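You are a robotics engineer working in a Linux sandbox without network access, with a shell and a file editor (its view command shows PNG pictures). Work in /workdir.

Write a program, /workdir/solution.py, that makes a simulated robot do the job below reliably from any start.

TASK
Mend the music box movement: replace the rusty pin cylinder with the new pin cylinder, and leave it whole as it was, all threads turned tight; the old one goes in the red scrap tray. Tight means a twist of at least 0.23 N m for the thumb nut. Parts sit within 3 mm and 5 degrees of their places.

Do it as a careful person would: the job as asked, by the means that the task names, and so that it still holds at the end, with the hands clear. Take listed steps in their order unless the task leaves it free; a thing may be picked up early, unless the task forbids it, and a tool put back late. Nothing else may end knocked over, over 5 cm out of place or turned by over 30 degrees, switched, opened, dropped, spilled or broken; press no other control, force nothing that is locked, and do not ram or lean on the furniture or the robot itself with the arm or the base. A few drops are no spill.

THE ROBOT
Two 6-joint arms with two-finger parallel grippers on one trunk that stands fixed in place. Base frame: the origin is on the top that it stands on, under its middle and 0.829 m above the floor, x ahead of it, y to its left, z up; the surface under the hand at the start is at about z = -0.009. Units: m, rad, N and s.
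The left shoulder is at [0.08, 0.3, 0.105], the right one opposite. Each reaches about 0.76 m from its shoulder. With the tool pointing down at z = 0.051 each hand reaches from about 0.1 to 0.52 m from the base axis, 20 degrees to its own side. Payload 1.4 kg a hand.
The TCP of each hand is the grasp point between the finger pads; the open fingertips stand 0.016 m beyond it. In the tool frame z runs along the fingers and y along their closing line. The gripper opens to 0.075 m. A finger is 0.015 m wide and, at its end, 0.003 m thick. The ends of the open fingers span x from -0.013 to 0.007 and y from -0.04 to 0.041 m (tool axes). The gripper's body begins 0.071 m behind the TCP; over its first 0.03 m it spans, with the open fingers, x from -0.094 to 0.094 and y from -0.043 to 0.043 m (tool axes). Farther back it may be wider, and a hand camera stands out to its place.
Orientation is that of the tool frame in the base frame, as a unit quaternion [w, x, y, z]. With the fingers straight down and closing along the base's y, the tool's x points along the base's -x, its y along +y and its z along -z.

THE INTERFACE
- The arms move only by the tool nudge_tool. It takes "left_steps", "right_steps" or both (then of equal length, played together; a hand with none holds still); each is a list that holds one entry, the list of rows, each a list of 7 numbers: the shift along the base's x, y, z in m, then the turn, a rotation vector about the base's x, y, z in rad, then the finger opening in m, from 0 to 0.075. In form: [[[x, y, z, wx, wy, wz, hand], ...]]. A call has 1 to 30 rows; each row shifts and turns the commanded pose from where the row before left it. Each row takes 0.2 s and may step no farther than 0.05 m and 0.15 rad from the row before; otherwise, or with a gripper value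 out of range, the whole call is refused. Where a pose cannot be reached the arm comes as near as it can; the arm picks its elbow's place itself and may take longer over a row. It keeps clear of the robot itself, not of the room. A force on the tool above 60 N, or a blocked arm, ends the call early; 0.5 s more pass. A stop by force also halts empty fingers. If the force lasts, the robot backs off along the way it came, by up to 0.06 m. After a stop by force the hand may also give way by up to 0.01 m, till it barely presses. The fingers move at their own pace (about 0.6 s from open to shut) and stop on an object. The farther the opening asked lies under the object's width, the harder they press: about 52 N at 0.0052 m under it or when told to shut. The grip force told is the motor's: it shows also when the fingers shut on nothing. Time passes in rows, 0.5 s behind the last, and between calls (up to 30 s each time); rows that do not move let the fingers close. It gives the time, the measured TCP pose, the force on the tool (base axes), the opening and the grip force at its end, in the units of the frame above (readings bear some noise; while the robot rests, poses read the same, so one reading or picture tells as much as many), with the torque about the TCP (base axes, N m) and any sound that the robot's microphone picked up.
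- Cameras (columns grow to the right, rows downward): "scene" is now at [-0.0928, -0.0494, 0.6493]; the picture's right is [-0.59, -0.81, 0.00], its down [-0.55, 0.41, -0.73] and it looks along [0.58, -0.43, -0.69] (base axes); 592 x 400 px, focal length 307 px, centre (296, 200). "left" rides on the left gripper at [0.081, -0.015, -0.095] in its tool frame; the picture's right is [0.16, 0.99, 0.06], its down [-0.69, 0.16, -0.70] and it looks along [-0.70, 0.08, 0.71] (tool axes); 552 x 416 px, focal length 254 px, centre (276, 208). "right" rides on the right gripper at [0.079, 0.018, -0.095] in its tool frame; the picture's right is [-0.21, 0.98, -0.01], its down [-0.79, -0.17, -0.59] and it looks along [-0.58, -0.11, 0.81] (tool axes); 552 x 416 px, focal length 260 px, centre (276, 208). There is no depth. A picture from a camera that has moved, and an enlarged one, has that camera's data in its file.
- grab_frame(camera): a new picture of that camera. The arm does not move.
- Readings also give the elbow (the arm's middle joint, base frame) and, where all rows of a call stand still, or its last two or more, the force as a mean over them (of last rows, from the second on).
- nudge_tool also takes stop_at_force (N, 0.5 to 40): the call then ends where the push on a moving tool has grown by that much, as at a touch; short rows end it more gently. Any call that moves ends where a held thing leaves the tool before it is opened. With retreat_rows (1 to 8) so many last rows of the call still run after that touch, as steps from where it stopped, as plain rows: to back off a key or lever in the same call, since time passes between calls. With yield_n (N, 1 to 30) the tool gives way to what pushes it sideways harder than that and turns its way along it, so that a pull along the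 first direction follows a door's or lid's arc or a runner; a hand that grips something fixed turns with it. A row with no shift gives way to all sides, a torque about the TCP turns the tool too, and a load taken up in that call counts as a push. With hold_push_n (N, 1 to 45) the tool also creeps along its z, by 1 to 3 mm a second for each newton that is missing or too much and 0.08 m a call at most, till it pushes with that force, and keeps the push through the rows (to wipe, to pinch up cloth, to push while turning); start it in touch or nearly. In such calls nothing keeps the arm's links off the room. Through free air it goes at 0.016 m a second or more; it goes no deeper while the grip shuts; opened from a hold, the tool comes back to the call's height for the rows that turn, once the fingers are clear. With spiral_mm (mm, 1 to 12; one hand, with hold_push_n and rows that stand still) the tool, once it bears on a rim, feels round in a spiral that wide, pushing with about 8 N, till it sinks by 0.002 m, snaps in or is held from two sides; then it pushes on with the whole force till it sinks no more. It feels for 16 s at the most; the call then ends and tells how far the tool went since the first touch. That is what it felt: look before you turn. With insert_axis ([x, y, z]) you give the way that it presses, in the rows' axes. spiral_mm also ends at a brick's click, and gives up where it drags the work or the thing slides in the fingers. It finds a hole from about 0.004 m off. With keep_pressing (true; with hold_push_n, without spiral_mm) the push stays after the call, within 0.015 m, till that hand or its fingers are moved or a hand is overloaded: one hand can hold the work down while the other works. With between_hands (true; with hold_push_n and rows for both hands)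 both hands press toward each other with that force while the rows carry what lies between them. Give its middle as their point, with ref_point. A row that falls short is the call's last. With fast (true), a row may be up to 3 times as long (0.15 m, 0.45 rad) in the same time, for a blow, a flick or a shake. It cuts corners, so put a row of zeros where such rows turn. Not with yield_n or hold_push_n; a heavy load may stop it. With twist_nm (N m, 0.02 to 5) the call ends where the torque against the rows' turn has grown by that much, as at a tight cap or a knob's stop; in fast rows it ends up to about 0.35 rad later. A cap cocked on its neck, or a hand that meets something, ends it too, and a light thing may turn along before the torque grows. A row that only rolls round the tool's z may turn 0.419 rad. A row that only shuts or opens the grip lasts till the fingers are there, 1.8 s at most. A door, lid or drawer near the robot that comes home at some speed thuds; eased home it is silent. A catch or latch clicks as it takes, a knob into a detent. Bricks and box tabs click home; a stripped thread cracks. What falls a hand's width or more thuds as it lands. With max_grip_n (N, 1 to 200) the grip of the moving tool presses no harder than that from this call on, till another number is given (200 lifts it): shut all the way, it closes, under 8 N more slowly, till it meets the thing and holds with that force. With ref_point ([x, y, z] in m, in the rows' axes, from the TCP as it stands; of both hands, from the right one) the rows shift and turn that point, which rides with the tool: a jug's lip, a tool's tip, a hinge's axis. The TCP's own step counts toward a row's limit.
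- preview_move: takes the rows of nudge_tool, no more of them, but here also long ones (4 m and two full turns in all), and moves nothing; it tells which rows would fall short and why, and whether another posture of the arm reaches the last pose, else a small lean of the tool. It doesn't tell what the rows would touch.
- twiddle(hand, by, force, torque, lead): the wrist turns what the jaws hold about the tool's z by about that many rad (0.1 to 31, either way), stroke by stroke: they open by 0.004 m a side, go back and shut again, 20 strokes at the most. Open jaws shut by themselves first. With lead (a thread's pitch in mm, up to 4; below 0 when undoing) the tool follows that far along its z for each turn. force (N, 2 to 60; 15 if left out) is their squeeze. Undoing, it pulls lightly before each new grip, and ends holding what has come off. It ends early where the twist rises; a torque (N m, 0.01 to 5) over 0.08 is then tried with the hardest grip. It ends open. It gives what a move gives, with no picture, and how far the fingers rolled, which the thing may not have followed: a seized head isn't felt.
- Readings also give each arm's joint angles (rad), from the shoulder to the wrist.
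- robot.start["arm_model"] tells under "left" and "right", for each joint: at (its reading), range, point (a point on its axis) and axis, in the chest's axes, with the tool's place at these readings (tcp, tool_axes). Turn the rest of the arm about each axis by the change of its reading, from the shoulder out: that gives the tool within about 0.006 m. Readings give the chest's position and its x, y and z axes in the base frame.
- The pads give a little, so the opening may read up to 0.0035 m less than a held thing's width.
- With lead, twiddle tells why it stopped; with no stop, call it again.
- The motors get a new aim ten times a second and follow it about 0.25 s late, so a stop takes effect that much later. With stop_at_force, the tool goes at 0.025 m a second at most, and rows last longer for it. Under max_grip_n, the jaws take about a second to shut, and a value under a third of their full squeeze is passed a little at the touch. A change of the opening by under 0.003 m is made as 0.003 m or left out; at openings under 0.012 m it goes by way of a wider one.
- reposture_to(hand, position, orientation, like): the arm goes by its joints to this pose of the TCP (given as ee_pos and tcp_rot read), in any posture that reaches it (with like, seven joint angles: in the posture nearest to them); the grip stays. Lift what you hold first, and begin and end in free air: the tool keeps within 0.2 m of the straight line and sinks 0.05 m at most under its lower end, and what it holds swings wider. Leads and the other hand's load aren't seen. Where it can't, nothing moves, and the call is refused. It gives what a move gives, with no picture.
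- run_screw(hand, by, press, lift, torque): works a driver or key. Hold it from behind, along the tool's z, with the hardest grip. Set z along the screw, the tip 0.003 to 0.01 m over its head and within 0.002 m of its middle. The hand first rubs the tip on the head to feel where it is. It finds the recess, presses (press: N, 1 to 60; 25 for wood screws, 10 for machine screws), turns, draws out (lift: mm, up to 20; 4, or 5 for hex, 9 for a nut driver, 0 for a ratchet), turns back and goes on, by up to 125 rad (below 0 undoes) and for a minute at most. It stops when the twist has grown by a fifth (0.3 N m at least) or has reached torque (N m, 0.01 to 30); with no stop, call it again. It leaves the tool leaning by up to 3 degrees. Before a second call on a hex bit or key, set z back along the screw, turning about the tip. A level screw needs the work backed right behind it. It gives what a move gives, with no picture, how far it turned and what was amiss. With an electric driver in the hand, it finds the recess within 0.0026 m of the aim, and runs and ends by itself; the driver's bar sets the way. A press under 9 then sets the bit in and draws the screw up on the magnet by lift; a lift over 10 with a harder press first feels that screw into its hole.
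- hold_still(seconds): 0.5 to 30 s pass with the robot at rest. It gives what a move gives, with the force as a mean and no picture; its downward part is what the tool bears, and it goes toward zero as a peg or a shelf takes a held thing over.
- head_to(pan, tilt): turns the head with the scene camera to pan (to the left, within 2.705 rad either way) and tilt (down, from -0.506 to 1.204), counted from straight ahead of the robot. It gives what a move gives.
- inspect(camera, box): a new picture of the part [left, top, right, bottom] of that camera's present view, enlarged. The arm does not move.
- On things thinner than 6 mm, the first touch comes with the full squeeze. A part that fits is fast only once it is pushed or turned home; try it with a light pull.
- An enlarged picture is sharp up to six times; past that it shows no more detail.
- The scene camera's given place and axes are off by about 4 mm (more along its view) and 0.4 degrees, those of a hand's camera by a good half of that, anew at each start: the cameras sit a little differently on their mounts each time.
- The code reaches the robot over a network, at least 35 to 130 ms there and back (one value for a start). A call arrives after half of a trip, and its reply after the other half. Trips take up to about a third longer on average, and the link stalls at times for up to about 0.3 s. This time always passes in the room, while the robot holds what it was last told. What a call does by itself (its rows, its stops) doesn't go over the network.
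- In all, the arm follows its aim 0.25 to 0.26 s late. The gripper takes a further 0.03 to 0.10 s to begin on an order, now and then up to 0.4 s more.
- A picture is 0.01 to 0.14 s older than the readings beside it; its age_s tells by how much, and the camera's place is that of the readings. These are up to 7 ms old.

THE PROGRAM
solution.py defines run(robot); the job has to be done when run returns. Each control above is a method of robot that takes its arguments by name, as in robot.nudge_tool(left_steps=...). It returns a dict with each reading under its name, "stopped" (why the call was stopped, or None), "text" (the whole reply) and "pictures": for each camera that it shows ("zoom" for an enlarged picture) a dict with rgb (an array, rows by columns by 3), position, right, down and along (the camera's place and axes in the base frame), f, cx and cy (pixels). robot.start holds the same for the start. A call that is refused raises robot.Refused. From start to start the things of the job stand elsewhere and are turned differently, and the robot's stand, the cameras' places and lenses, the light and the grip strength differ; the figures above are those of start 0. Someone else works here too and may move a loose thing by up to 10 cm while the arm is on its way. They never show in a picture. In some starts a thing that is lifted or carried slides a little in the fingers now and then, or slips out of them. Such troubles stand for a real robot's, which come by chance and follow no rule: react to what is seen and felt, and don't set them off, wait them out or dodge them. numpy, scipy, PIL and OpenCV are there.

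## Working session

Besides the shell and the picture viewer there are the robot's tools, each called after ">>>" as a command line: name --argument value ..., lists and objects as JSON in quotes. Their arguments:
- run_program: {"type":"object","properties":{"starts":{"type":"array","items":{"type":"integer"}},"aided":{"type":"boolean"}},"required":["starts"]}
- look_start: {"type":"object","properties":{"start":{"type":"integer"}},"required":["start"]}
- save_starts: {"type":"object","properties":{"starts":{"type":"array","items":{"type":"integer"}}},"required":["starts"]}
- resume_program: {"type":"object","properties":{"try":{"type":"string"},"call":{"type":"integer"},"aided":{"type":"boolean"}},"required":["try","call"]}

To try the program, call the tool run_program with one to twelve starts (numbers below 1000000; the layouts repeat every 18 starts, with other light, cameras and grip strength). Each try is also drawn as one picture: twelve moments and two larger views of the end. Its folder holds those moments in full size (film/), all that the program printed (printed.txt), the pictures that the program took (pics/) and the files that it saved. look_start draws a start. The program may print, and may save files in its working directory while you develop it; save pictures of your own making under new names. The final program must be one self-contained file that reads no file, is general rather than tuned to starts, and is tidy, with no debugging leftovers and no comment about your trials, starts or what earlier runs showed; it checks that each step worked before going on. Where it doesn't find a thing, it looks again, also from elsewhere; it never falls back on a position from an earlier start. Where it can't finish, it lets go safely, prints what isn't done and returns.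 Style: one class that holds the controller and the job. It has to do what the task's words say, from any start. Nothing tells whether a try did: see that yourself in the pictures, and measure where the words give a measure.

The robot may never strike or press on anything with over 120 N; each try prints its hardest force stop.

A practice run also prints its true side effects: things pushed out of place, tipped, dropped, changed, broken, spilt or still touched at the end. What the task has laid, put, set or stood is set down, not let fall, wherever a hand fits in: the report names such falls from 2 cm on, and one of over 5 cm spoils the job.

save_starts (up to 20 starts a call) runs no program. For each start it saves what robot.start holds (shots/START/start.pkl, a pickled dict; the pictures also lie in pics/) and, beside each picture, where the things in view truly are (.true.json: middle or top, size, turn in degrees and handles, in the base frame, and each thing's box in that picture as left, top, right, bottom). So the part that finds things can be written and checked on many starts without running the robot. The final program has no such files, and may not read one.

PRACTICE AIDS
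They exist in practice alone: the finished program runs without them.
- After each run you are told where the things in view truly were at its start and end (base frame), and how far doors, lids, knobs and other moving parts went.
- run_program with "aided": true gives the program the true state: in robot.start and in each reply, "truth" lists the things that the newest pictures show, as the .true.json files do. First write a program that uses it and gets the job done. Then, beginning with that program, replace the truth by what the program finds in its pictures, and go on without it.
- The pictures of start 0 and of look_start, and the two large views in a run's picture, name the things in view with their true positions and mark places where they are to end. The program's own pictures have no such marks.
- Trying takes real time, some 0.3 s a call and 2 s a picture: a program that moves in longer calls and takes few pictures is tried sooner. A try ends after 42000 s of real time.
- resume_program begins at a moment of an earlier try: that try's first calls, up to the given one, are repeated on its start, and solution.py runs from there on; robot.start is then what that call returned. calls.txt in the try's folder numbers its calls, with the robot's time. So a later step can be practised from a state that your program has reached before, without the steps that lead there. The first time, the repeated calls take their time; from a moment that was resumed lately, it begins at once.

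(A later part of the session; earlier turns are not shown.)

```bash
cd /workdir && sed -n 1,330p src/d_job.py
```

```text
    def over(self, name, points):
        """Whether all these points lie over the board, the tray or the movement."""
        if name not in self.things:
            return False
        base, local = self.shape(name)[0]["corners"], carry(inverse(self.frame(name)), points)
        return np.all(((base.min(0) < local) & (local < base.max(0)))[..., :2])

    def behind(self, point):
        """Whether a place is among the things behind the board."""
        return carry(inverse(self.frame("board")), point)[0] > AROUND[0]["corners"][:, 0].min()

    def ground(self, point):
        """The height of the tray's floor, the mat or the table at this place."""
        return self.mat + (0.003 if self.over("tray", point) else 0 if self.over("board", point) else -0.0075)

    def likely_places(self, name, view):
        """Where the view shows something like this part lying on the mat, in the tray or beside the board."""
        beside = lattice(0.14, 0.24, 0.01)
        beside = beside[np.any(np.abs(beside) > (0.11, 0.2, 1), 1)]
        grounds = [carry(self.frame("board"), points) for points in (lattice(0.08, 0.17), beside)]
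        if "tray" in self.things:
            grounds[0] = grounds[0][clearance(grounds[0][:, None], [(self.tray, self.frame("tray"))]) > 0.005]
            grounds.append(carry(self.frame("tray"), lattice(0.03, 0.06)))
        middle = np.r_[self.frame("hand")[:2, 3], self.mat + self.stance(name)[2, 3]]
        yaws = [0] if name in NUTS else np.arange(48) * np.pi / 24
        known = self.screens(name) + [(self.shape("board")[2:], self.frame("board"))]
        places = standing_out(view, self.shape(name), middle, yaws, known, grounds)
        return [pose(on_level(view, project(view, place[:3, 3]), middle[2] + self.ground(place[:3, 3]) - self.mat), place)
                for place in places]

    def own_colour(self, name, view):
        """Whether a cylinder shows its own colour and not the other's: brass is yellower than rust."""
        if name not in CYLINDERS:
            return True
        barrel = carry(self.frame(name), lattice(0.008, 0.024, 0.004))
        barrel = barrel[shown(view, barrel, self.screens(name))]
        if not len(barrel):
            return False
        red, leaf, blue = np.float32(pick(view["rgb"], project(view, barrel))).T
        return (np.median((leaf - blue) / np.maximum(red - blue, 5)) > 0.41) == (name == "new cylinder")

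    def look_for(self, name, *where):
        """A new picture in which the edges of all other things are discounted."""
        view = self.look(*where)
        discount(view, self.bodies(name), self.screens(name))
        return view

    def sighting(self, name, view):
        """A part's pose as noted, and how surely the view shows it there. It has to rest on something."""
        shape, frame = self.shape(name), self.frame(name)
        points = carry(frame, skin(shape))
        gap = min(points[:, 2].min() - self.ground(frame[:3, 3]), clearance(points, self.bodies(name)))
        possible = abs(gap) < 0.012 and not self.behind(frame[:3, 3])
        return frame, own_support(view, shape, frame, self.screens(name)) * possible * self.own_colour(name, view)

    def confirm(self, name, sightings):
        """Takes a close look at the best of these sightings."""
        for frame, support in sorted(sightings, key=second, reverse=True)[:2]:
            self.note(name, frame)
            self.log('sighting', frame[:3, 3] * 1000, 'tilt %d %.2f' % (np.degrees(np.arccos(frame[2, 2])), support))  # DEV
            if support > SEEN - 0.1:
                self.hover(frame)
                if self.sighting(name, self.tell_ends(name))[1] > SEEN:
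                    return True
        return False

    def lying_level(self, name, view, places):
        """Sightings of a part that lies level at any of these places, or in the cradle."""
        if name in CYLINDERS:
            places = [place @ flat(0, end) for end in (0, np.pi)
                      for place in (*places, self.frame("board") @ pose(CRADLE * self.scale))]
        for place in places:
            self.note(name, place)
            if self.measure(name, view, shift=0.004, lean=0.03, yaw=0.1):
                yield self.sighting(name, view)

    def lying_anyhow(self, name, place):
        """Sightings of a part near a place, however it has fallen there, and also on top of the movement."""
        shape, reach = self.shape(name), 0.045
        heights = [self.ground(place)]
        if clearance(np.array([[*place[:2], self.mat]]), [(self.shape("movement"), self.frame("movement"))]) < reach:
            heights += [self.mat + 0.021, self.mat + 0.042]
        spots = [(*place[:2], height) for height in heights]
        self.hover(pose(place))
        view, others = self.look_for(name, spots, reach + 0.01 + 0.6 * PARTS[name].end), self.screens(name)
        for spin in TUMBLES[name]:
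            stance, count = self.stance(name, (*spin, 0)), 1 + 15 * np.sin(spin[1]) if name in NUTS else 90
            guesses = [flat(spot, yaw) @ stance for spot in spots for yaw in np.arange(0, 6.28, 6.29 / round(count))]
            for start in search(view, shape, guesses, reach, others[-1:], 8):
                self.note(name, fit([view], shape, start, np.repeat([0.006, 0.15], 3), others, (8, 5, 5, 3, 2))[0])
                yield self.sighting(name, view)

    def find(self, name):
        """Looks for a part that is not where it was: at its seat, in the cradle, and wherever it may lie."""
        self.arm.opening, last = 0.07, self.frame(name)
        with suppress(RuntimeError):
            at_seat = self.over("movement", last[:3, 3])
            self.overlook()
            self.note(name, self.seat(name, PARTS[name].loose / 2), "movement")
            if at_seat and self.measure(name, lean=0.03) > SEEN + 0.05:
                return
        self.note(name, last, "room")
        tried = []
        for _ in self.lookouts(name):
            view = self.look_for(name)
            self.spot_tray(view)
            places = self.likely_places(name, view)
            if self.confirm(name, self.lying_level(name, view, places)):
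                return
            for place in (frame[:3, 3] for frame in (last, *places)):
                if all(length(place[:2] - other[:2]) > 0.025 for other in tried) and not self.behind(place):
                    tried.append(place)
                    if self.confirm(name, self.lying_anyhow(name, place)):
                        return
        raise RuntimeError(f"the {name} is not in sight")

    def see(self, name, view=None, **leeway):
        if not self.measure(name, view, **leeway):
            raise LookupError(f"the {name} is not where it was")

    def tell_ends(self, name):
        """Makes sure which way round a part lies: a cylinder's gear, a nut's collar. Gives the picture."""
        shape, frame, handle = self.shape(name), self.frame(name), PARTS[name].handle * self.scale
        view = self.look_for(name, corners(shape, frame))
        flip = pose(handle, turn((0, np.pi, 0) if name in NUTS else np.pi * UP)) @ pose(-handle)
        others = self.screens(name)
        fits = [best_fit(view, shape, [guess, *search(view, shape, [guess], 0.01, others, 3, False)],
                         np.repeat([0.004, 0.08], 3), others) for guess in (frame, frame @ flip)]
        self.note(name, max(fits, key=lambda pair: pair[1] * len(outline(view, shape, pair[0], others)[0]))[0])
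        f, s = self.sighting(name, view); self.log('ends', [round(f[1], 2) for f in fits], f[:3, 3] * 1000, 'tilt %d own %.2f' % (np.degrees(np.arccos(f[2, 2])), s))  # DEV
        return view

    # ------------------------------------------------------------ planning

    def opening(self, name):
        return PARTS[name].width * self.scale + 0.014

    def grip(self, name, yaw, along=0.0, lean=0.0):
        """The hand's pose in a part's axes."""
        handle = pose(PARTS[name].handle * self.scale + (0, along, 0), hand_down(yaw) @ turn((0, -lean, 0)))
        return handle @ pose(PARTS[name].deep * self.scale * UP - TIPS)

    def grips(self, name, leans):
        """The ways to hold a part as it lies, each with how awkward it is, the handiest first."""
        frame, alongs = self.level(name), [0]
        if name in CYLINDERS:
            yaws, alongs = [(0, side * np.pi / 2) for side in SIDES], (0, 0.008, -0.008, 0.016)
        else:
            handy = self.bearing(frame) - yaw_of(frame) if name in NUTS else 0
            yaws = [(0.3 * abs(yaw), handy + yaw) for yaw in np.arange(-8, 8) * np.pi / 8]
            if abs(frame[2, 2]) < 0.99:
                yaws += [(0, np.arctan2(frame[2, 1], frame[2, 0]) + end) for end in (0, np.pi)]
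        ways = [(cost + 10 * abs(along) + 0.8 * abs(lean), self.grip(name, yaw, along, lean))
                for cost, yaw in yaws for along in alongs for lean in leans]
        ways = [(cost + 2 * abs(askew), grip) for cost, grip in ways for _, askew, upright, _ in [(frame @ grip)[2]]
                if abs(askew) < 0.4 and upright < -np.cos(LEAN)]
        return sorted(ways, key=lambda way: way[0])

    def best_arm(self, plan, name):
        """Goes on with the arm for which a plan has the most merit, and gives that arm's plan."""
        present, merits = self.arm, {}
        for side, self.arm in self.arms.items():
            merits[side] = plan(name)[0] * (1.5 if self.arm is present else 1)
        self.arm = present
        self.log('merits', name, merits)  # DEV
        if max(merits.values()) <= 0:
            return None
        self.use(max(merits, key=merits.get))
        return plan(name)[1]

    def plan_sweep(self, name):
        """The widest run of headings through which the hand can turn a nut on its stud: its width and its ends."""
        top = self.seat(name, PARTS[name].way_in[0] - 0.003) @ self.grip(name, 0)
        runs = groupby(self.bearing(top) + np.linspace(-1.95, 1.95, 27),
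                       lambda yaw: self.reaches(pose(top[:3, 3], hand_down(yaw))))
        widest = max((list(run) for reached, run in runs if reached), key=len, default=[0])
        return widest[-1] - widest[0], (widest[0], widest[-1])

    def plan_grip(self, name, targets=(), leans=np.arange(-18, 18) * np.pi / 18):
        """The grip with room for the hand from which it can bring a part to one of the targets: its merit, and it."""
        frame, bodies, best = self.level(name), self.obstacles(name), (0, None)
        plate = [(self.shape(name)[:1] + self.shape(name)[2:], frame)] if name == "keeper" else []
        hand = skin(fingers(self.opening(name)) + CAMERA)
        for cost, grip in self.grips(name, leans):
            if 1.5 * np.exp(-cost) <= best[0]:
                break
            goal = frame @ grip
            gap = min(clearance(carry(goal, hand), bodies), clearance(carry(goal, hand), plate) + 0.002)
            roll = max(abs(self.roll(goal)), min((abs(self.roll(t @ grip)) for t in targets), default=0))
            cost += max(roll - 1.6, 0) + sum(length(between(goal, other) * np.repeat([30, 1], 3)) < 0.6
                                             for other in self.blocked)
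            merit = (min(gap / 0.005, 1) + 0.5) * np.exp(-cost)
            if merit > best[0] and self.reaches(shifted(goal, PARTS[name].way_in[0] * UP)) and (
                    not targets or any(self.reaches(target @ grip) for target in targets)):
                best = merit, grip
        return best

    def plan_fitting(self, name):
        """Like plan_grip, for a part that is to go to its seat or into the tray."""
        if name in NUTS:
            merit, grip = self.plan_grip(name, leans=[0])
            return merit * self.plan_sweep(name)[0], grip if merit > 0.5 else None
        targets = self.in_tray(name) if name == "rusty cylinder" else [self.seat(name, PARTS[name].way_in[0])]
        return self.plan_grip(name, targets, [0, 0.2])

    def in_tray(self, name):
        return [self.frame("tray") @ flat(0.003 * UP, end) @ self.stance(name) for end in (0, np.pi)]

    def clutter(self, view):
        """Points of the mat that the view shows covered by something unknown."""
        mat = carry(self.frame("board"), lattice(0.08, 0.17) * self.scale)
        pixels = project(view, mat)
        covered = within(view, pixels) & (pick(cv2.blur(np.float32(green(view["rgb"])), (17, 17)), pixels) < 0.03)
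        known = self.screens("board") + self.obstacles()
        return mat[covered & ~hidden(mat, view["camera"][:3, 3], known) & (clearance(mat[:, None], known) > 0.006)]

    def parking(self, name, grip, clutter):
        """The nearest place on the board's front with room for a part and the hand, as upright as the hand can put it."""
        board, bodies = self.frame("board"), self.obstacles(name, *self.held())
        if name in NUTS and self.holder("keeper") == "movement":
            bodies.append((self.shape("keeper"), self.parking("keeper", self.grip("keeper", 0), clutter)))
        lean = np.arctan2(-grip[2, 0], -grip[2, 2])
        stance = self.stance(name, (lean - np.clip(lean, -LEAN, LEAN)) * grip[:3, 1])
        rim = corners(self.shape("board"), np.eye(4)).max(0)[:2] + 0.014 * (name == "keeper")
        outlines = skin(self.shape(name), 0.01), carry(grip, skin(fingers(self.opening(name)) + CAMERA, 0.015))
        handy = [yaw_of(self.frame("movement")), yaw_of(board)]
        if name in CYLINDERS:
            handy = [self.bearing(board) + end for end in (0, np.pi)]
        for yaws in (handy, yaw_of(board) + np.arange(1, 8) * np.pi / 4):
            spots = np.array([flat(carry(board, (x, y, 0)), yaw) @ stance for yaw in yaws
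                              for x in np.arange(-0.1, 0.01, 0.004) for y in np.arange(-0.17, 0.18, 0.01)])
            own, hand = (np.array([carry(spot, points) for spot in spots]) for points in outlines)
            gap = np.min([(rim - np.abs(carry(inverse(board), own)[..., :2])).min((1, 2)), clearance(own, bodies),
                          KDTree(clutter).query(own)[0].min(1)], 0)
            gap[gap > 0] = np.minimum(gap[gap > 0], clearance(hand[gap > 0], bodies) + 0.003)
            merit = np.minimum(gap, 0.014) - 0.02 * length(spots[:, :2, 3] - self.frame(name)[:2, 3])
            for index in np.argsort(-merit):
                if gap[index] > 0.002 and self.reaches(shifted(spots[index] @ grip, 0.03 * UP)):
                    self.log('parking', name, (inverse(board) @ spots[index])[:2, 3] * 1000, 'gap %.1f' % (gap[index] * 1000), len(clutter), 'lean %d yaw %d' % (np.degrees(lean), np.degrees(yaw_of(spots[index] @ grip))))  # DEV
                    return spots[index]
        raise RuntimeError(f"there is no room for the {name} on the board")

    # ------------------------------------------------------------ handling

    def close_in(self, name, grip, tolerance=1.5 * MM):
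        """Centres the open fingers on a part, from above if they are far off. Gives what is left to correct."""
        for attempt in range(6):
            self.see(name)
            goal = self.level(name) @ grip
            shift, spin = np.split(between(self.frame("hand"), goal), 2)
            if length(shift * [1, 1, 0.7]) < tolerance + 0.4 * MM * attempt and abs(spin[2]) < 0.12:
                return np.r_[shift, 0, 0, 0]
            if length(shift) > 0.007:
                self.go(shifted(self.frame("hand"), 0.025 * UP))
                self.settle(shifted(goal, 0.022 * UP), 0.003)
            self.settle(goal)
        self.blocked.append(goal)
        raise LookupError(f"the fingers do not get round the {name}")

    def reach(self, name, grip):
        """Brings the open fingers round a part, looking at it on the way."""
        self.arm.opening = self.opening(name)
        self.travel(shifted(self.level(name) @ grip, 0.03 * UP))
        if self.holder(name) == "movement":
            self.see(name, self.sight())
        else:
            self.see(name, shift=0.004, lean=0.02, yaw=0.05)
        over = shifted(self.level(name) @ grip, 0.022 * UP)
        if length(between(self.frame("hand"), over)[:2]) > 0.003:
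            self.settle(over, 0.003)
        self.settle(self.level(name) @ grip)

    def lift(self, name):
        self.note(name, self.frame(name), "hand")
        self.glide(PARTS[name].way_in[0] - PARTS[name].loose + 0.002)

    def pick_up(self, name, grip):
        self.need(grip is not None, f"no hand can take the {name}")
        self.reach(name, grip)
        self.close_in(name, grip)
        self.play([0], max_grip_n=40)
        self.lift(name)
        self.see_held(name)

    def see_held(self, name):
        """Measures how a part sits in the fingers."""
        return self.measure(name, lean=0.03, yaw=0.03) or self.measure(name, shift=0.004, lean=0.15, yaw=0.15)

    def hand_for(self, name, target=pose()):
        """The hand's pose that brings the held part to the target. With a nut, the hand takes the target's heading."""
        grip = inverse(self.things[name][1])
        return target @ flat(0, -yaw_of(grip) if name in NUTS else 0) @ grip

    def let_go(self, name, holder):
        self.note(name, self.frame(name), holder)
        self.play([self.ease(), self.opening(name)], fast=True)
        self.go(shifted(self.frame("aim"), 0.03 * UP), pace=0.012)

    def touch_down(self, depth):
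        """Lowers the hand by that much at most, till something bears it."""
        for _ in range(int(depth / 0.004)):
            if self.ease()[2] > 0.0055:
                return
            self.play([rise(-0.004)])

    def set_down(self, name, target):
        self.travel(self.hand_for(name, shifted(target, 0.016 * UP)))
        self.see_held(name)
        self.go(*(self.hand_for(name, shifted(target, height * UP)) for height in (0.01, -0.006)), pace=0.004)
        self.touch_down(0.02)
        self.let_go(name, "room")
        self.see(name, shift=0.003, lean=0.03, yaw=0.05)

    def park(self, name):
        self.travel(self.above(self.hand_for(name, self.parking(name, self.hand_for(name), np.empty((0, 3))))))
        self.see_held(name)
        view = self.look()
        self.measure("board", view, shift=0.004)
        self.set_down(name, self.parking(name, self.hand_for(name), self.clutter(view)))

    def line_up(self, name, offset):
        """Holds a part at this offset from its seat."""
        for _ in range(5):
            if not self.sight():
                self.overlook()
                self.travel(self.hand_for(name, self.seat(name) @ offset))
            self.see_held(name)
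            miss = self.misfit(name, self.seat(name) @ offset)
            self.log('LINE', miss[:3] * 1000, np.degrees(miss[3:]))  # DEV
```

```bash
cd /workdir && sed -n 330,601p src/d_job.py; cat src/z_dev.py; cat exp_full.py exp_drop.py; cat mk.sh final.sh dl lg lgs; cat src/head.txt
```

```text
            self.log('LINE', miss[:3] * 1000, np.degrees(miss[3:]))  # DEV
            if length(miss * [1, 1, 0.2, 0.01, 0.01, 0.05]) < 0.85 * MM:
                return
            self.settle(self.hand_for(name, self.seat(name) @ offset))

    def sinks(self, name):
        """Lowers a part into its seat, and looks whether all of it went in."""
        way_in = PARTS[name].way_in
        for upper, lower in zip(way_in, way_in[1:]):
            self.glide(lower - upper)
            self.sight()
            self.see_held(name)
            ends = carry(inverse(self.seat(name)) @ self.frame(name), np.outer(SIDES, (0, PARTS[name].end, 0)))
            self.log('SINK', ends[0] * 1000, ends[1] * 1000)  # DEV
            if ends[:, 2].max() > max(lower + 5 * MM, 3 * MM, 1.6 * PARTS[name].loose) or length(ends[:, :2].mean(0)) > 3 * MM:
                return False
        return True

    def insert(self, name, yaw=0.0):
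        """Puts the held part into its seat. Where it strikes the rim, the next try allows for how the hand drifted."""
        over, drift = PARTS[name].way_in[0], np.zeros(2)
        self.travel(self.hand_for(name, self.seat(name) @ flat((0, 0, over + 0.012), yaw)))
        for spot in 0.9 * MM * np.array([(0, 0), (0, 0), (-1, 0), (0, -1), (0, 1), (1, 0), (0, 0)]):
            self.line_up(name, flat((*spot - drift, over), yaw))
            if self.sinks(name):
                return
            drift = np.clip(drift + 0.6 * ((inverse(self.seat(name)) @ self.frame(name))[:2, 3] - spot), -0.002, 0.002)
            self.glide(self.ease()[2] + over - self.height(name))
        raise LookupError(f"the {name} does not go into its seat")

    def sits(self, name, view=None):
        """Looks whether a part is in its seat."""
        if not self.measure(name, view or self.sight(), lean=0.03):
            return False
        shift, lean = np.split(self.misfit(name, self.seat(name)), 2)
        self.log('SITS', shift * 1000, np.degrees(lean))  # DEV
        return length(shift) < 2.5 * MM and length(lean) < 0.07

    # ------------------------------------------------------------ the threads

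    def rolls(self, angle, step=0.41):
        """Rows that turn the hand about the upright through its fingertips."""
        aim = self.frame("aim") @ pose(TIPS)
        aims = [self.as_read(shifted(aim, 0, spin * UP) @ pose(-TIPS))
                for spin in np.linspace(0, angle, 1 + int(np.ceil(abs(angle) / step)))]
        return [between(a, b) for a, b in zip(aims, aims[1:])]

    def sweep(self, name):
        """Goes on with the arm that turns a nut on its stud best, and gives the headings between which it does."""
        return self.need(self.best_arm(self.plan_sweep, name), f"no hand can turn the {name}")

    def nut_grip(self, name, heading):
        return self.grip(name, heading - yaw_of(self.frame(name)))

    def stroke(self, name, start, end, slow=False, **options):
        """Turns a nut from one heading of the hand to another, pressing the movement onto the mat, and comes back open.

        Gives the twist at the end, or None if it was stopped.
        """
        miss = rise(0.004)
        if self.arm.opening:
            miss = self.close_in(name, self.nut_grip(name, start), 2 * MM)
            self.play([0, {"push": 12}], max_grip_n=40)
        origin = self.frame("aim")
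        if self.play(self.rolls(end - start, 0.145 if slow else 0.41), fast=not slow, **options):
            self.play([rise(0.002), self.opening(name)])
            return None
        twist, onward = self.reading("moment")[2], rise((end - start) * PITCH) + 0.7 * miss
        self.play([{"push": 0}, onward, self.opening(name), *self.rolls(start - end), *self.quiver(origin)], fast=True)
        return twist

    def bear_down(self, name, heading, push):
        """Grips a nut hard and presses the movement onto the mat, so that it does not turn along."""
        self.close_in(name, self.nut_grip(name, heading), 1.2 * MM)
        self.play([0, *({"push": push * third / 3} for third in (1, 2, 3))], max_grip_n=200)

    def let_up(self, name):
        """Takes the twist off a nut, then the push, and opens the fingers."""
        self.play([self.ease() * np.r_[0, 0, 0, UP], {"push": self.arm.push / 2}, {"push": 0}, REST, self.opening(name)],
                  fast=True)

    def screwed_down(self, name):
        return self.height(name) < 0.45 * PARTS[name].loose

    def undo(self, name):
        """Unscrews a nut and twists it up off its stud."""
        first, last = self.sweep(name)
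        for _ in range(4):
            self.reach(name, self.nut_grip(name, first))
            angle = np.clip(PARTS[name].loose + 2 * MM - self.height(name), MM, 7 * MM) / PITCH
            if self.screwed_down(name):
                self.bear_down(name, first, 25)
                self.play(self.rolls(0.8, 0.1))
                self.let_up(name)
                self.play(self.rolls(-0.8), fast=True)
            for _ in range(int(np.ceil(angle / (last - first)))):
                self.stroke(name, first, last)
            self.close_in(name, self.nut_grip(name, first))
            if not self.screwed_down(name):
                self.play([0, rise(-0.003), *self.rolls((last - first) / 2), rise(0.003)], max_grip_n=40, fast=True)
                self.note(name, self.frame(name), "hand")
                rolls = self.rolls((last - first) / 2, 0.25)
                self.play(np.add(rolls, rise(0.015 / len(rolls))), fast=True)
                standing = self.sight(lean=0.03)
                self.see_held(name)
                if standing and self.height(name) > PARTS[name].loose + 0.004:
                    return
                self.touch_down(0.025)
                self.let_go(name, "movement")
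        raise RuntimeError(f"the {name} does not come off")

    def run_down(self, name, first, last):
        """Screws a nut down till it bears or binds. Gives the twist that turning it freely took."""
        left, twists, stops = min(self.height(name), PARTS[name].loose) / PITCH, [0.08], 0
        while left > -6 * np.pi and stops < 2:
            left -= last - first
            twist = self.stroke(name, last, first, left < 3, twist_nm=0.15)
            if twist is not None:
                twists.append(twist)
                continue
            stops += 1
            self.settle(self.level(name) @ self.nut_grip(name, min(last, (first + last) / 2 + 0.5)))
            self.see(name, self.sight())
            if self.screwed_down(name):
                break
        return np.median(twists)

    def tighten(self, name, first, last, idle):
        """Turns a nut on in small steps till it has taken the wanted twist twice, or the movement turns along."""
        heading, yaw, peaks = min(last, (first + last) / 2 + 0.8), yaw_of(self.frame("movement")), [0, 0]
        while len(peaks) < 10 and min(peaks[-2:]) < TWIST:
            turned = wrap(yaw - yaw_of(self.frame("movement")))
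            if turned > 0.3 or peaks[-1] > TIGHT and (len(peaks) > 6 or turned > 0.12):
                break
            self.bear_down(name, heading, 33 if turned > 0.03 else 26)
            twists = [0, 0]
            while len(twists) < 8 and np.mean(twists[-2:]) < TWIST:
                self.play(self.rolls(-0.07))
                twists.append(self.reading("moment")[2] - idle)
            self.let_up(name)
            self.log('TWISTS', np.round(twists, 2).tolist(), idle)  # DEV
            peaks.append(np.convolve(twists, [0.5, 0.5]).max())
            if not self.sight(lean=0.03):
                self.overlook()
                self.reach(name, self.nut_grip(name, heading))
        self.need(max(peaks) > TIGHT, f"the {name} does not get tight")

    # ------------------------------------------------------------ the steps

    def take_off(self, name):
        if name in NUTS and self.holder(name) == "movement":
            self.undo(name)
        else:
            self.pick_up(name, self.best_arm(self.plan_grip, name))
        self.park(name)

    def scrapped(self, name):
        """Looks whether a cylinder lies in the tray."""
        self.arm.opening = 0.07
        self.find_tray()
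        return (self.over("tray", self.frame(name)[:3, 3]) and self.measure(name, shift=0.004, lean=0.03, yaw=0.05)
                and self.over("tray", carry(self.frame(name), np.outer(SIDES, (0, 0.05 * self.scale, 0)))))

    def scrap(self, name):
        if "tray" not in self.things:
            self.find_tray()
        self.fetch(name)
        self.find_tray()
        places = [place for place in self.in_tray(name) if self.reaches(self.hand_for(name, place))]
        if not places:
            raise LookupError("this grip does not serve at the scrap tray")
        self.set_down(name, min(places, key=lambda place: abs(self.roll(self.hand_for(name, place)))))
        if not self.scrapped(name):
            raise LookupError(f"the {name} is not in the tray")

    def check_on(self, name):
        if not self.scrapped(name):
            self.scrap(name)

    def fetch(self, name):
        """Picks a part up in a grip that serves where it is to go. It may have to be laid down differently first."""
        if name == "new cylinder":
            self.arm.opening = 0.07
            self.hover(self.frame(name))
            self.see(name, shift=0.004, lean=0.02, yaw=0.05)
            self.tell_ends(name)
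        for _ in range(3):
            grip = self.best_arm(self.plan_fitting, name)
            if grip is not None:
                break
            self.take_off(name)
        self.pick_up(name, grip)

    def put_in(self, name):
        if self.holder(name) == "movement" and self.sits(name):
            return
        self.fetch(name)
        self.insert(name)
        self.let_go(name, "movement")
        if not self.sits(name):
            raise LookupError(f"the {name} does not sit right")

    def screw_on(self, name):
        if self.holder(name) == "movement":
            self.reach(name, self.nut_grip(name, self.sweep(name)[1]))
        else:
            self.fetch(name)
        for _ in range(3):
            first, last = self.plan_sweep(name)[1]
            if self.held():
                self.insert(name, last - yaw_of(self.frame("movement")))
                self.note(name, self.level(name), "movement")
            idle = self.run_down(name, first, last)
            if self.screwed_down(name):
                return self.tighten(name, first, last, idle)
            self.undo(name)
        raise RuntimeError(f"the {name} does not run down its thread")

    def look_over(self, name):
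        self.arm.opening = 0.07
        view = self.overlook()
        for piece in ("new cylinder", "keeper", *NUTS):
            self.need(self.sits(piece, view), f"the {piece} does not seem to sit right in the {name}")

    def carry_out(self, step, name):
        """Does a step. Where that goes wrong, lays its part down or finds it, and begins the step anew."""
        for attempt in range(8):
            try:
                if self.held():
                    self.park(name)
                elif attempt:
                    self.find(name)
                return step(name)
            except LookupError as trouble:
                print(f"Trying again: {trouble}.")
                self.log('TROUBLE', traceback.format_exc(limit=-3))  # DEV
        raise RuntimeError(f"the {name} keeps getting away")

    def withdraw(self):
        """Sets down what is still held and takes the hand clear."""
        with suppress(RuntimeError, LookupError, self.robot.Refused):
            for name in self.held():
                self.park(name)
        with suppress(LookupError):
            for name in self.held():
                self.touch_down(0.15)
                self.let_go(name, "room")
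        self.play([self.ease(), max(self.arm.opening, 0.04)], fast=True)
        self.travel(self.arm.home)

    def work(self):
        steps = [*((self.take_off, name) for name in (*NUTS, "keeper")), (self.scrap, "rusty cylinder"),
                 (self.put_in, "new cylinder"), (self.put_in, "keeper"),
                 *((self.screw_on, name) for name in reversed(NUTS)),
                 (self.check_on, "rusty cylinder"), (self.look_over, "movement")]
        steps = steps[self.done:self.until]  # DEV
        try:
            if not self.things:  # DEV
                self.survey()  # DEV1
                self.use("right")  # DEV1
            while steps:
                self.mark(*steps[0])  # DEV
                self.carry_out(*steps[0])
                del steps[0]
                self.done += 1  # DEV
            print("The new cylinder is in, the keeper is on, both nuts are tight and the rusty cylinder is in the tray.")
        except (RuntimeError, self.robot.Refused) as trouble:
            left = ", ".join(f"{step.__name__.replace('_', ' ')} the {name}" for step, name in steps)
            print(f"Stopped because {trouble}. Not done: {left}.")
            self.log('TROUBLE', traceback.format_exc(limit=-3))  # DEV
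        if self.until is None:  # DEV
            self.withdraw()  # DEV1


# ================================================================ development harness
import pickle, time, sys, traceback, copy
np.set_printoptions(precision=1, suppress=True, linewidth=200)


def light(v):
    return {k: x for k, x in v.items() if k not in ('tones', 'maps', 'rgb')}


class Spy:
    def __init__(self, robot, job):
        self._r, self._j, self.start, self.Refused = robot, job, robot.start, robot.Refused

    def __getattr__(self, name):
        def call(**kw):
            j = self._j
            j.finish()
            j.n += 1
            try:
                r = getattr(self._r, name)(**kw)
            except Exception as e:
                j.log('  #%d REFUSED' % j.n, name, e); raise
            new = r.get('truth') or []; j.truth = [t for t in j.truth or [] if t['name'] not in {u['name'] for u in new}] + new
            if name == 'grab_frame': j.pending = (make_view(r['pictures'][kw['camera']]), j.n)
            h = j.arm.side
            if h + '_ee_pos' in r:
                kw = dict(kw); kw.pop('fast', 0)
                if h + '_steps' in kw:
                    a = np.array(kw.pop(h + '_steps')[0]); s = a[:, :6].sum(0)
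                    kw[h[0]] = '%s %s n%d op%.0f' % (np.round(s[:3] * 1000, 1), np.round(np.degrees(s[3:]), 1), len(a), a[-1, 6] * 1000)
                extra = [l for l in r['text'].split('\n') if not l.startswith(('left_', 'right_', 'chest', 'head', 'time', 'stopped in', 'right joints', 'left joints'))]
                w, x, y, z = r[h + '_tcp_rot']; R = Rotation.from_quat([x, y, z, w]).as_matrix() @ hand_down(0).T
                j.log('  #%d' % j.n, name.replace('nudge_tool', ''), *['%s=%s' % (k[:5], round(v, 2) if isinstance(v, float) else v) for k, v in kw.items()], '-> t%d' % r['time'], np.array(r[h + '_ee_pos']) * 1000,
                      np.round(Rotation.from_matrix(R).as_euler('zyx', degrees=True)[::-1], 1), 'F', np.round(r[h + '_ft_force']).astype(int), 'Mz', r[h + '_moment'][2], 'op %.1f' % (r[h + '_opening'] * 1000), int(r[h + '_grip_force']),
                      (r['stopped'] or '').replace('; the commanded pose is now the measured one', '; RESET'), extra or '')
            return r
        return call


class Dev(Repair):
    done, until, blocked = 0, None, []

    def mark(self, step, name):
        self.tell(('cylinder', 'keeper', 'nut')); self.log('=====', self.done, step.__name__, name, 'after call', self.n)

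    def __init__(self, robot, resume=None):
        self.f, self.sf, self.n, self.pending, self.truth = open('log.txt', 'w'), open('states.pkl', 'wb'), 0, None, robot.start.get('truth')
        if resume:
            self.robot = Spy(robot, self)
            with open('../%s/states.pkl' % resume[0], 'rb') as f:
                while True:
                    n, st = pickle.load(f)
                    if n == resume[1]: break
            self.__dict__.update(st)
            self.take(self.robot.hold_still(seconds=0.5))
        else:
            super().__init__(Spy(robot, self))
            for a in self.arms.values(): a.lens = light(a.lens)

    def log(self, *a):
        print(*a, file=self.f, flush=True)

    def look(self, *a, **k):
        v = super().look(*a, **k); self.pending = (v, self.n); print('#%d' % self.n, end=' ', file=self.f); return v

    def true(self, name):
        return sorted([t for t in self.truth if t['name'] == name and 'centre' in t], key=lambda t: t['centre'][1])

    def tell(self, keys=('cylinder', 'keeper', 'nut', 'movement', 'board')):
        if self.truth: self.log('TRUE', *['%s %s y%d t%s;' % (t['name'][:5], np.array(t['centre']) * 1000, t['yaw'], t['tilt']) for t in self.truth if 'centre' in t and any(k in t['name'] for k in keys)])

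    def finish(self):
        if self.pending:
            v, n = self.pending; self.pending = None
            at = {n: self.frame(n) for n in self.things} if 'movement' in self.things else {}
            pickle.dump({'view': {**light(v), 'rgb': v['rgb']}, 'at': at, 'read': self.arm.read, 'side': self.arm.side, 'mount': self.arm.mount, 'mat': self.mat, 'q': self.reading('joint angles'), 'scale': self.scale, 'tool': self.frame('hand'), 'opening': self.reading('opening'), 'truth': self.truth, 'tray': self.tray}, open('v%03d.pkl' % n, 'wb'))
        st = {k: v for k, v in self.__dict__.items() if k not in ('robot', 'f', 'sf', 'pending', 'reply')}; st['scene'] = light(self.scene)
        pickle.dump((self.n, st), self.sf); self.sf.flush()
def run(robot):
    j=Dev(robot)
    try:
        j.work(); j.tell()
        if j.done==10:
            name=NUTS[1]; a,b=j.sweep(name); h=max(a,(a+b)/2-.3); j.reach(name,j.nut_grip(name,h)); j.bear_down(name,h,25); M=[]
            for _ in range(12): j.play(j.rolls(0.025)); M.append(j.reading('moment')[2])
            j.log('LOOSEN',M); j.let_up(name); j.travel(j.arm.home)
    finally: j.finish()
class Dropper(Dev):
    armed=False
    def travel(self, goal):
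        if self.armed and self.held() and length(goal[:2,3]-self.frame('hand')[:2,3])>.03:
            self.armed=False; name=self.held()[0]
            rows=self.way(self.above(self.frame('hand')),self.above(goal)); k=self.rng.integers(len(rows)//3,len(rows))+1
            local=self.things[name][1]; self.note(name,self.frame(name),'room'); self.arm.opening=0
            steps=[[*map(float,r),0.0 if i<k-1 else float(PARTS[name].width*self.scale+.003)] for i,r in enumerate(rows[:k+2])]
            self.take(self.robot.nudge_tool(**{self.arm.side+'_steps':[steps]},fast=True)); self.arm.aim=self.arm.read
            self.note(name,self.frame('hand')@local); self.log('DROP',name,self.n,carry(inverse(self.frame('movement')),self.frame(name)[:3,3])*1000)
            raise LookupError('test drop')
        super().travel(goal)
    def find(self,name):
        key={'keeper':'keeper','rusty cylinder':'rusty','new cylinder':'new pin'}.get(name,'nut')
        try: super().find(name)
        finally:
            f=self.frame(name); self.log('FOUND',name,self.n,f[:3,3]*1000,'tilt %d'%np.degrees(np.arccos(f[2,2]))); self.tell((key,))
    def again(self,name):
        self.fetch(name)
        if self.armed: self.travel(self.above(self.hand_for(name,self.seat(name)@pose((-.03,0,0)))))
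        self.park(name)
def run(robot):
    j=Dropper(robot); j.rng=np.random.default_rng(int(abs(robot.start['right_ee_pos'][0])*1e5+abs(robot.start['left_ee_pos'][2])*1e7))
    import io,contextlib
    try:
        j.survey(); j.use('right')
        for step,name in [(j.take_off,NUTS[0]),(j.take_off,NUTS[1]),(j.take_off,'keeper'),(j.scrap,CYLINDERS[0]),(j.put_in,CYLINDERS[1]),(j.put_in,'keeper'),(j.again,NUTS[0]),(j.again,NUTS[1])]:
            try:
                j.mark(step,name); j.armed=True
                with contextlib.redirect_stdout(io.StringIO()): j.carry_out(step,name)
            except RuntimeError as e:
                j.log('SKIP',name,e); print('SKIP',name,e); j.armed=False; j.withdraw()
        j.tell()
    finally: j.finish()
#!/bin/bash
cd /workdir; cat src/a_geom.py src/b_parts.py src/c_job.py src/d_job.py src/z_dev.py exp.py > solution.py; python3 -m py_compile solution.py; date
#!/bin/bash
# builds the final, self-contained solution.py
cd /workdir; python3 - <<'PY'
text = ''.join(open('src/%s.py' % n).read() for n in ('a_geom', 'b_parts', 'c_job', 'd_job'))
out = []
for line in text.split('\n'):
    if line.endswith('# DEV'): continue
    if line.endswith('# DEV1'): line = line[4:-len('  # DEV1')]
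    out.append(line)
head = open('src/head.txt').read()
open('solution.py', 'w').write(head + '\n'.join(out).rstrip('\n') + '\n\n\ndef run(robot):\n    Repair(robot).work()\n')
PY
python3 -m py_compile solution.py; grep -nE "DEV|self\.log|traceback|pickle|open\(" solution.py; wc solution.py; date
#!/bin/bash
# drop summary
/workdir/lg $1 | grep -A1 -E --no-group-separator -e "^DROP" -e "^SKIP" -e "^=====" -e "^[A-Za-z]*Error" -e "^FOUND" -e "lean -?[2-9][0-9]" -e "lean -?1[0-9][0-9]" 2>/dev/null | awk '/^TRUE/{if(p)print; p=0; next} /^FOUND/{p=1;print;next} /^(DROP|SKIP|=====|[A-Za-z]*Error|parking)/{p=0;print}' | grep -v "test drop" | cut -c1-130
#!/bin/bash
# lg run [sed range]
f=$(ls -d /workdir/runs/$1 2>/dev/null || ls -d /workdir/runs/$1* | head -1)
tr -s ' ' < $f/log.txt | tr -d ',' | sed 's/\[ /[/g; s/ \]/]/g; s/-0\.\([] ]\)/0\1/g; s/\.\([] ]\)/\1/g' | sed -n "${2:-1,\$}p"
#!/bin/bash
# short log: lgs run from to (call numbers)
/workdir/lg $1 | awk -v a=$2 -v b=$3 'match($0,/^ ?#[0-9]+/){n=substr($0,RSTART,RLENGTH); gsub(/[ #]/,"",n); n+=0} n>=a && n<=b' | grep -vE "File|~~|raise|self\.|^$|TROUB|return|^settle|^merits" | sed 's/ -> t[0-9]*/ ->/; s/max_g=/g/; s/stopped in row//; s/(right hand): //; s/the torque grew by the amount asked/TWIST/; s/twist=0.15/tw/; s/ \[0 0 0\] S/ S/' | cut -c1-${4:-170}
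"""Replaces the rusty pin cylinder of a music box movement.

The two thumb nuts and the keeper plate come off, the rusty cylinder goes into the scrap tray, the new one into the
bearings, and the keeper and the nuts go back on and are tightened.

Every thing is found by laying a model of its edges onto the pictures. The arm's readings are some millimetres and
degrees off, so the hand is guided by its own camera, which sees the fingers, the held part and the movement together.
"""
```

```bash
cd /workdir && cp exp_full.py exp.py && ./final.sh && cp -r src src_bak036
```

```text
 1588  9381 79368 solution.py
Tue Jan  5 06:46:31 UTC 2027
```

>>> run_program --starts '[56,59]'

```text
start 56: the program ran to its end; ended at 917 s after 552 calls; force stops 0; side effects: none; picture: runs/037_start56/film.png
truly, at the start (base frame, m): new pin cylinder middle [0.383, -0.37, 0.021], turned -86.0 degrees; bearing keeper middle [0.35, -0.187, 0.055], turned -99.0 degrees; thumb nut middle [0.351, -0.123, 0.056], turned -99.0 degrees; thumb nut middle [0.331, -0.248, 0.057], turned 146.0 degrees; rusty pin cylinder middle [0.341, -0.185, 0.042], turned -99.0 degrees; red scrap tray top [0.287, -0.375, 0.002], turned -86.0 degrees; hair dryer switch middle [0.323, 0.26, 0.038], turned to -0.0 degrees (shut 0.0, open 50.0); roller heater lid middle [0.498, 0.225, 0.092], turned to -0.0 degrees (shut 0.0, open 95.0); hot roller middle [0.326, 0.317, 0.021], turned 94.0 degrees; repair board middle [0.326, -0.254, 0.008], turned -86.0 degrees; cleaner start button middle [0.393, 0.413, 0.016], slid to -0.0 (shut 0.0, open 0.003); nail lamp button middle [0.557, -0.261, 0.1], slid to -0.0 (shut 0.0, open 0.003); roller heater middle [0.499, 0.226, 0.026], turned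 -86.0 degrees; hair dryer middle [0.309, 0.226, 0.027], turned -86.0 degrees; music box movement middle [0.335, -0.184, 0.03], turned -99.0 degrees; hair dryer cord middle [0.535, 0.375, 0.046]
truly, at the end (base frame, m): new pin cylinder middle [0.339, -0.189, 0.042], turned -100.0 degrees; bearing keeper middle [0.349, -0.19, 0.055], turned -100.0 degrees; thumb nut middle [0.35, -0.127, 0.056], turned 87.0 degrees; thumb nut middle [0.328, -0.251, 0.056], turned -43.0 degrees; rusty pin cylinder middle [0.289, -0.375, 0.015], turned 96.0 degrees; red scrap tray top [0.286, -0.376, 0.002], turned -86.0 degrees; hair dryer switch middle [0.323, 0.26, 0.038], turned to -0.0 degrees (shut 0.0, open 50.0); roller heater lid middle [0.498, 0.225, 0.092], turned to -0.0 degrees (shut 0.0, open 95.0); hot roller middle [0.326, 0.317, 0.021], turned 94.0 degrees; repair board middle [0.325, -0.256, 0.008], turned -86.0 degrees; red scrap tray middle [0.286, -0.376, 0.006], turned -86.0 degrees; cleaner start button middle [0.393, 0.413, 0.016], slid to -0.0 (shut 0.0, open 0.003); roller heater middle [0.499, 0.226, 0.026], turned -86.0 degrees; music box movement middle [0.334, -0.188, 0.03], turned -100.0 degrees; hair dryer middle [0.309, 0.226, 0.027], turned -86.0 degrees; hair dryer cord middle [0.535, 0.375, 0.046]
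truly, parts that move: hair dryer switch turns from 0 (shut) to 50 (open) degrees: -0 at the start, -0 to -0 on the way, -0 at the end; roller heater lid turns from 0 (shut) to 95 (open) degrees: -0 at the start, -0 to -0 on the way, -0 at the end; cleaner start button slides from 0 (shut) to 3 (open) mm: -0 at the start, -0 to -0 on the way, -0 at the end; nail lamp button slides from 0 (shut) to 3 (open) mm: -0 at the start, -0 to -0 on the way, -0 at the end; roller heater switch turns from 0 (shut) to 50 (open) degrees: -0 at the start, -0 to -0 on the way, -0 at the end; wax heat dial turns from 0 (shut) to 140 (open) degrees: 0 at the start, 0 to 0 on the way, 0 at the end; curling wand switch turns from 0 (shut) to 50 (open) degrees: -0 at the start, -0 to -0 on the way, -0 at the end
Trying again: the key side nut is not where it was.
The new cylinder is in, the keeper is on, both nuts are tight and the rusty cylinder is in the tray.

start 59: the program ran to its end; ended at 969 s after 594 calls; force stops 0; side effects: none; picture: runs/037_start59/film.png
truly, at the start (base frame, m): new pin cylinder middle [0.366, -0.299, 0.025], turned -92.0 degrees; bearing keeper middle [0.388, -0.102, 0.06], turned -89.0 degrees; thumb nut middle [0.378, -0.038, 0.062], turned -40.0 degrees; thumb nut middle [0.38, -0.166, 0.06], turned -89.0 degrees; rusty pin cylinder middle [0.379, -0.102, 0.046], turned -89.0 degrees; red scrap tray top [0.269, -0.292, 0.006], turned -92.0 degrees; hair dryer switch middle [0.381, 0.335, 0.042], turned to -0.0 degrees (shut 0.0, open 50.0); hair dryer middle [0.362, 0.303, 0.03], turned -92.0 degrees; hot roller middle [0.39, 0.392, 0.024], turned 88.0 degrees; roller heater lid middle [0.55, 0.28, 0.096], turned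 to -0.0 degrees (shut 0.0, open 95.0); roller heater switch middle [0.478, 0.208, 0.022], turned to -0.0 degrees (shut 0.0, open 50.0); red scrap tray middle [0.269, -0.292, 0.01], turned -92.0 degrees; nail lamp button middle [0.552, -0.21, 0.103], slid to -0.0 (shut 0.0, open 0.003); curling wand cord middle [0.54, -0.381, 0.043]; repair board middle [0.323, -0.176, 0.012], turned -92.0 degrees; roller heater middle [0.551, 0.28, 0.029], turned -92.0 degrees
truly, at the end (base frame, m): new pin cylinder middle [0.376, -0.104, 0.046], turned -91.0 degrees; bearing keeper middle [0.385, -0.105, 0.059], turned -91.0 degrees; thumb nut middle [0.376, -0.04, 0.06], turned -154.0 degrees; thumb nut middle [0.375, -0.168, 0.06], turned 179.0 degrees; rusty pin cylinder middle [0.272, -0.296, 0.019], turned -93.0 degrees; red scrap tray top [0.268, -0.293, 0.006], turned -92.0 degrees; hair dryer switch middle [0.381, 0.335, 0.042], turned to -0.0 degrees (shut 0.0, open 50.0); hair dryer middle [0.362, 0.303, 0.03], turned -92.0 degrees; hot roller middle [0.39, 0.392, 0.024], turned 88.0 degrees; red scrap tray middle [0.268, -0.293, 0.01], turned -92.0 degrees; roller heater lid middle [0.55, 0.28, 0.096], turned to -0.0 degrees (shut 0.0, open 95.0); roller heater switch middle [0.478, 0.208, 0.022], turned to -0.0 degrees (shut 0.0, open 50.0); repair board middle [0.322, -0.176, 0.012], turned -92.0 degrees; roller heater middle [0.551, 0.28, 0.029], turned -92.0 degrees; curling wand switch middle [0.272, -0.454, 0.039], turned to -0.0 degrees (shut 0.0, open 50.0); cleaner start button middle [0.468, 0.479, 0.019], slid to -0.0 (shut 0.0, open 0.003)
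truly, parts that move: hair dryer switch turns from 0 (shut) to 50 (open) degrees: -0 at the start, -0 to -0 on the way, -0 at the end; roller heater lid turns from 0 (shut) to 95 (open) degrees: -0 at the start, -0 to -0 on the way, -0 at the end; roller heater switch turns from 0 (shut) to 50 (open) degrees: -0 at the start, -0 to -0 on the way, -0 at the end; nail lamp button slides from 0 (shut) to 3 (open) mm: -0 at the start, -0 to -0 on the way, -0 at the end; wax heat dial turns from 0 (shut) to 140 (open) degrees: 0 at the start, 0 to 0 on the way, 0 at the end; cleaner start button slides from 0 (shut) to 3 (open) mm: -0 at the start, -0 to -0 on the way, -0 at the end; curling wand switch turns from 0 (shut) to 50 (open) degrees: -0 at the start, -0 to -0 on the way, -0 at the end
Stopped because the key side nut does not get tight. Not done: screw on the key side nut, check on the rusty cylinder, look over the movement.
```

```bash
cd /workdir && ls runs/037_start59 && tail -n 130 runs/037_start59/calls.txt | cut -c1-170 | head -60; ls runs/037_start59/pics | tail -30
```

```text
calls.txt
film
film.png
pics
printed.txt
solution.py
465 786.1 s nudge_tool
466 786.2 s inspect
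467 787.7 s nudge_tool
468 790.3 s nudge_tool
469 795.8 s nudge_tool
470 795.9 s inspect
471 797.9 s nudge_tool
472 800.9 s nudge_tool
473 806.4 s nudge_tool
474 806.5 s inspect
475 808.2 s nudge_tool
476 810.8 s nudge_tool
477 816.4 s nudge_tool
478 816.5 s inspect
479 818.2 s nudge_tool
480 826.3 s nudge_tool
481 831.9 s nudge_tool
482 831.9 s inspect
483 833.6 s nudge_tool
484 842.6 s nudge_tool
485 843.8 s nudge_tool
486 848.2 s nudge_tool
487 851.2 s nudge_tool
488 851.2 s inspect
489 851.6 s inspect
490 854.9 s nudge_tool
491 857.9 s nudge_tool
492 858.0 s inspect
493 859.7 s nudge_tool
494 860.5 s nudge_tool
495 861.3 s nudge_tool
496 862.1 s nudge_tool
497 862.9 s nudge_tool
498 863.7 s nudge_tool
499 864.5 s nudge_tool
500 866.5 s nudge_tool
501 866.6 s inspect
502 866.9 s inspect
503 870.2 s nudge_tool
504 870.3 s inspect
505 873.4 s nudge_tool
506 873.5 s inspect
507 875.3 s nudge_tool
508 876.1 s nudge_tool
509 876.9 s nudge_tool
510 877.6 s nudge_tool
511 878.5 s nudge_tool
512 879.3 s nudge_tool
513 880.1 s nudge_tool
514 881.9 s nudge_tool
515 881.9 s inspect
516 882.2 s inspect
517 885.5 s nudge_tool
518 885.6 s inspect
519 887.3 s nudge_tool
520 888.1 s nudge_tool
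521 888.9 s nudge_tool
522 889.7 s nudge_tool
523 890.5 s nudge_tool
524 891.2 s nudge_tool
578_zoom.json
578_zoom.png
588_zoom.json
588_zoom.png
589_zoom.json
589_zoom.png
591_zoom.json
591_zoom.png
600_zoom.json
600_zoom.png
601_zoom.json
601_zoom.png
605_zoom.json
605_zoom.png
614_zoom.json
614_zoom.png
615_zoom.json
615_zoom.png
617_zoom.json
617_zoom.png
619_zoom.json
619_zoom.png
628_zoom.json
628_zoom.png
629_zoom.json
629_zoom.png
633_zoom.json
633_zoom.png
642_zoom.json
642_zoom.png
```

View /workdir/runs/037_start59/film.png

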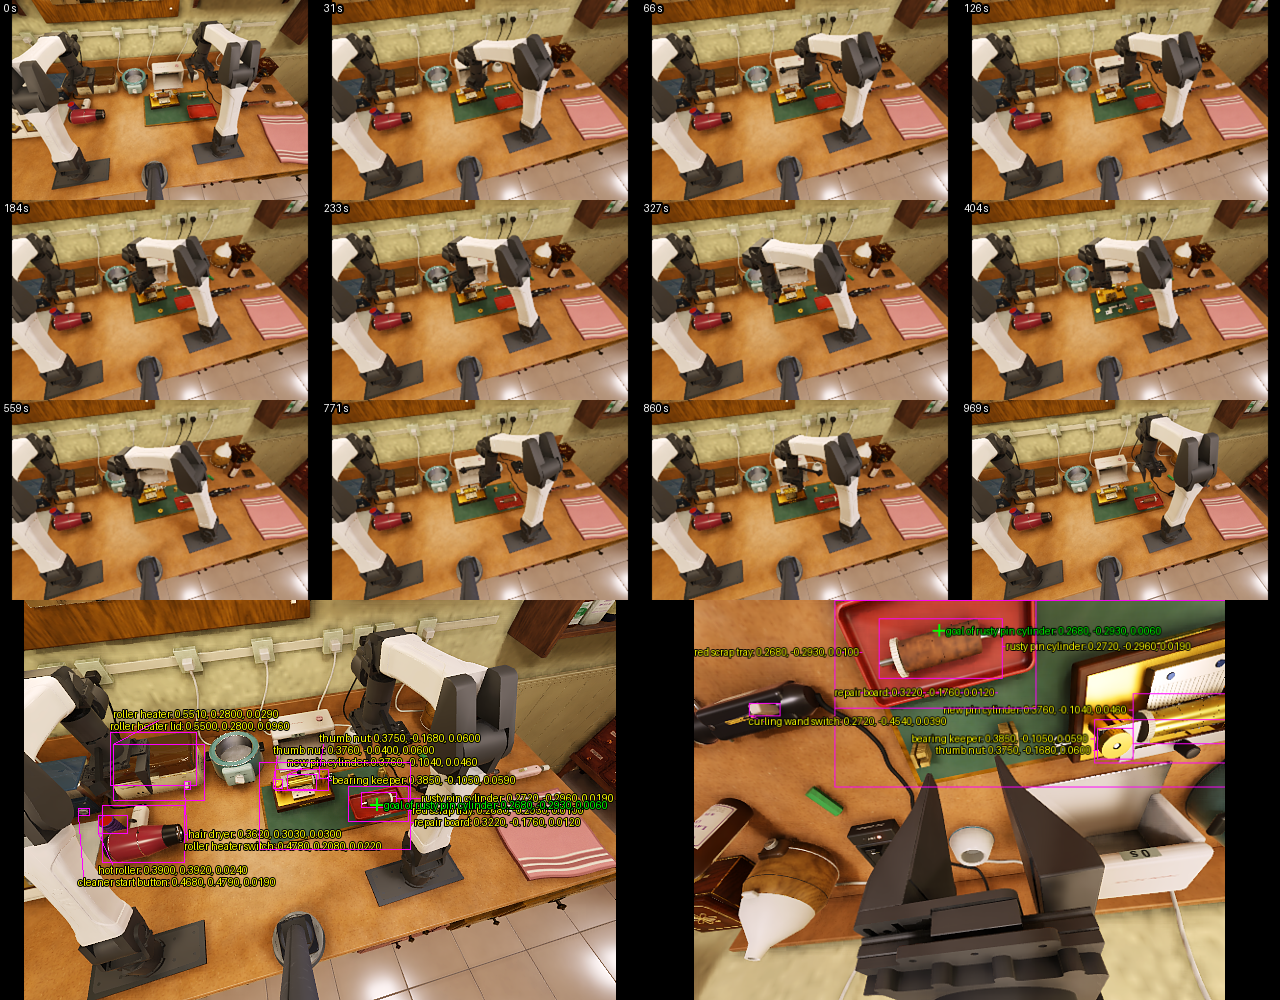

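```bash
cd /workdir && cat > solution.py <<'E'
def run(robot):
    s=robot.start
    def p(s): print([s['right_'+k] for k in ('ee_pos','ft_force','moment','opening','grip_force')], s['right_joint angles'][-1])
    p(s)
    for _ in range(8): p(robot.nudge_tool(right_steps=[[[0,0,0,0,0,-0.07,0]]]))
E
```

```text
(no output)
```

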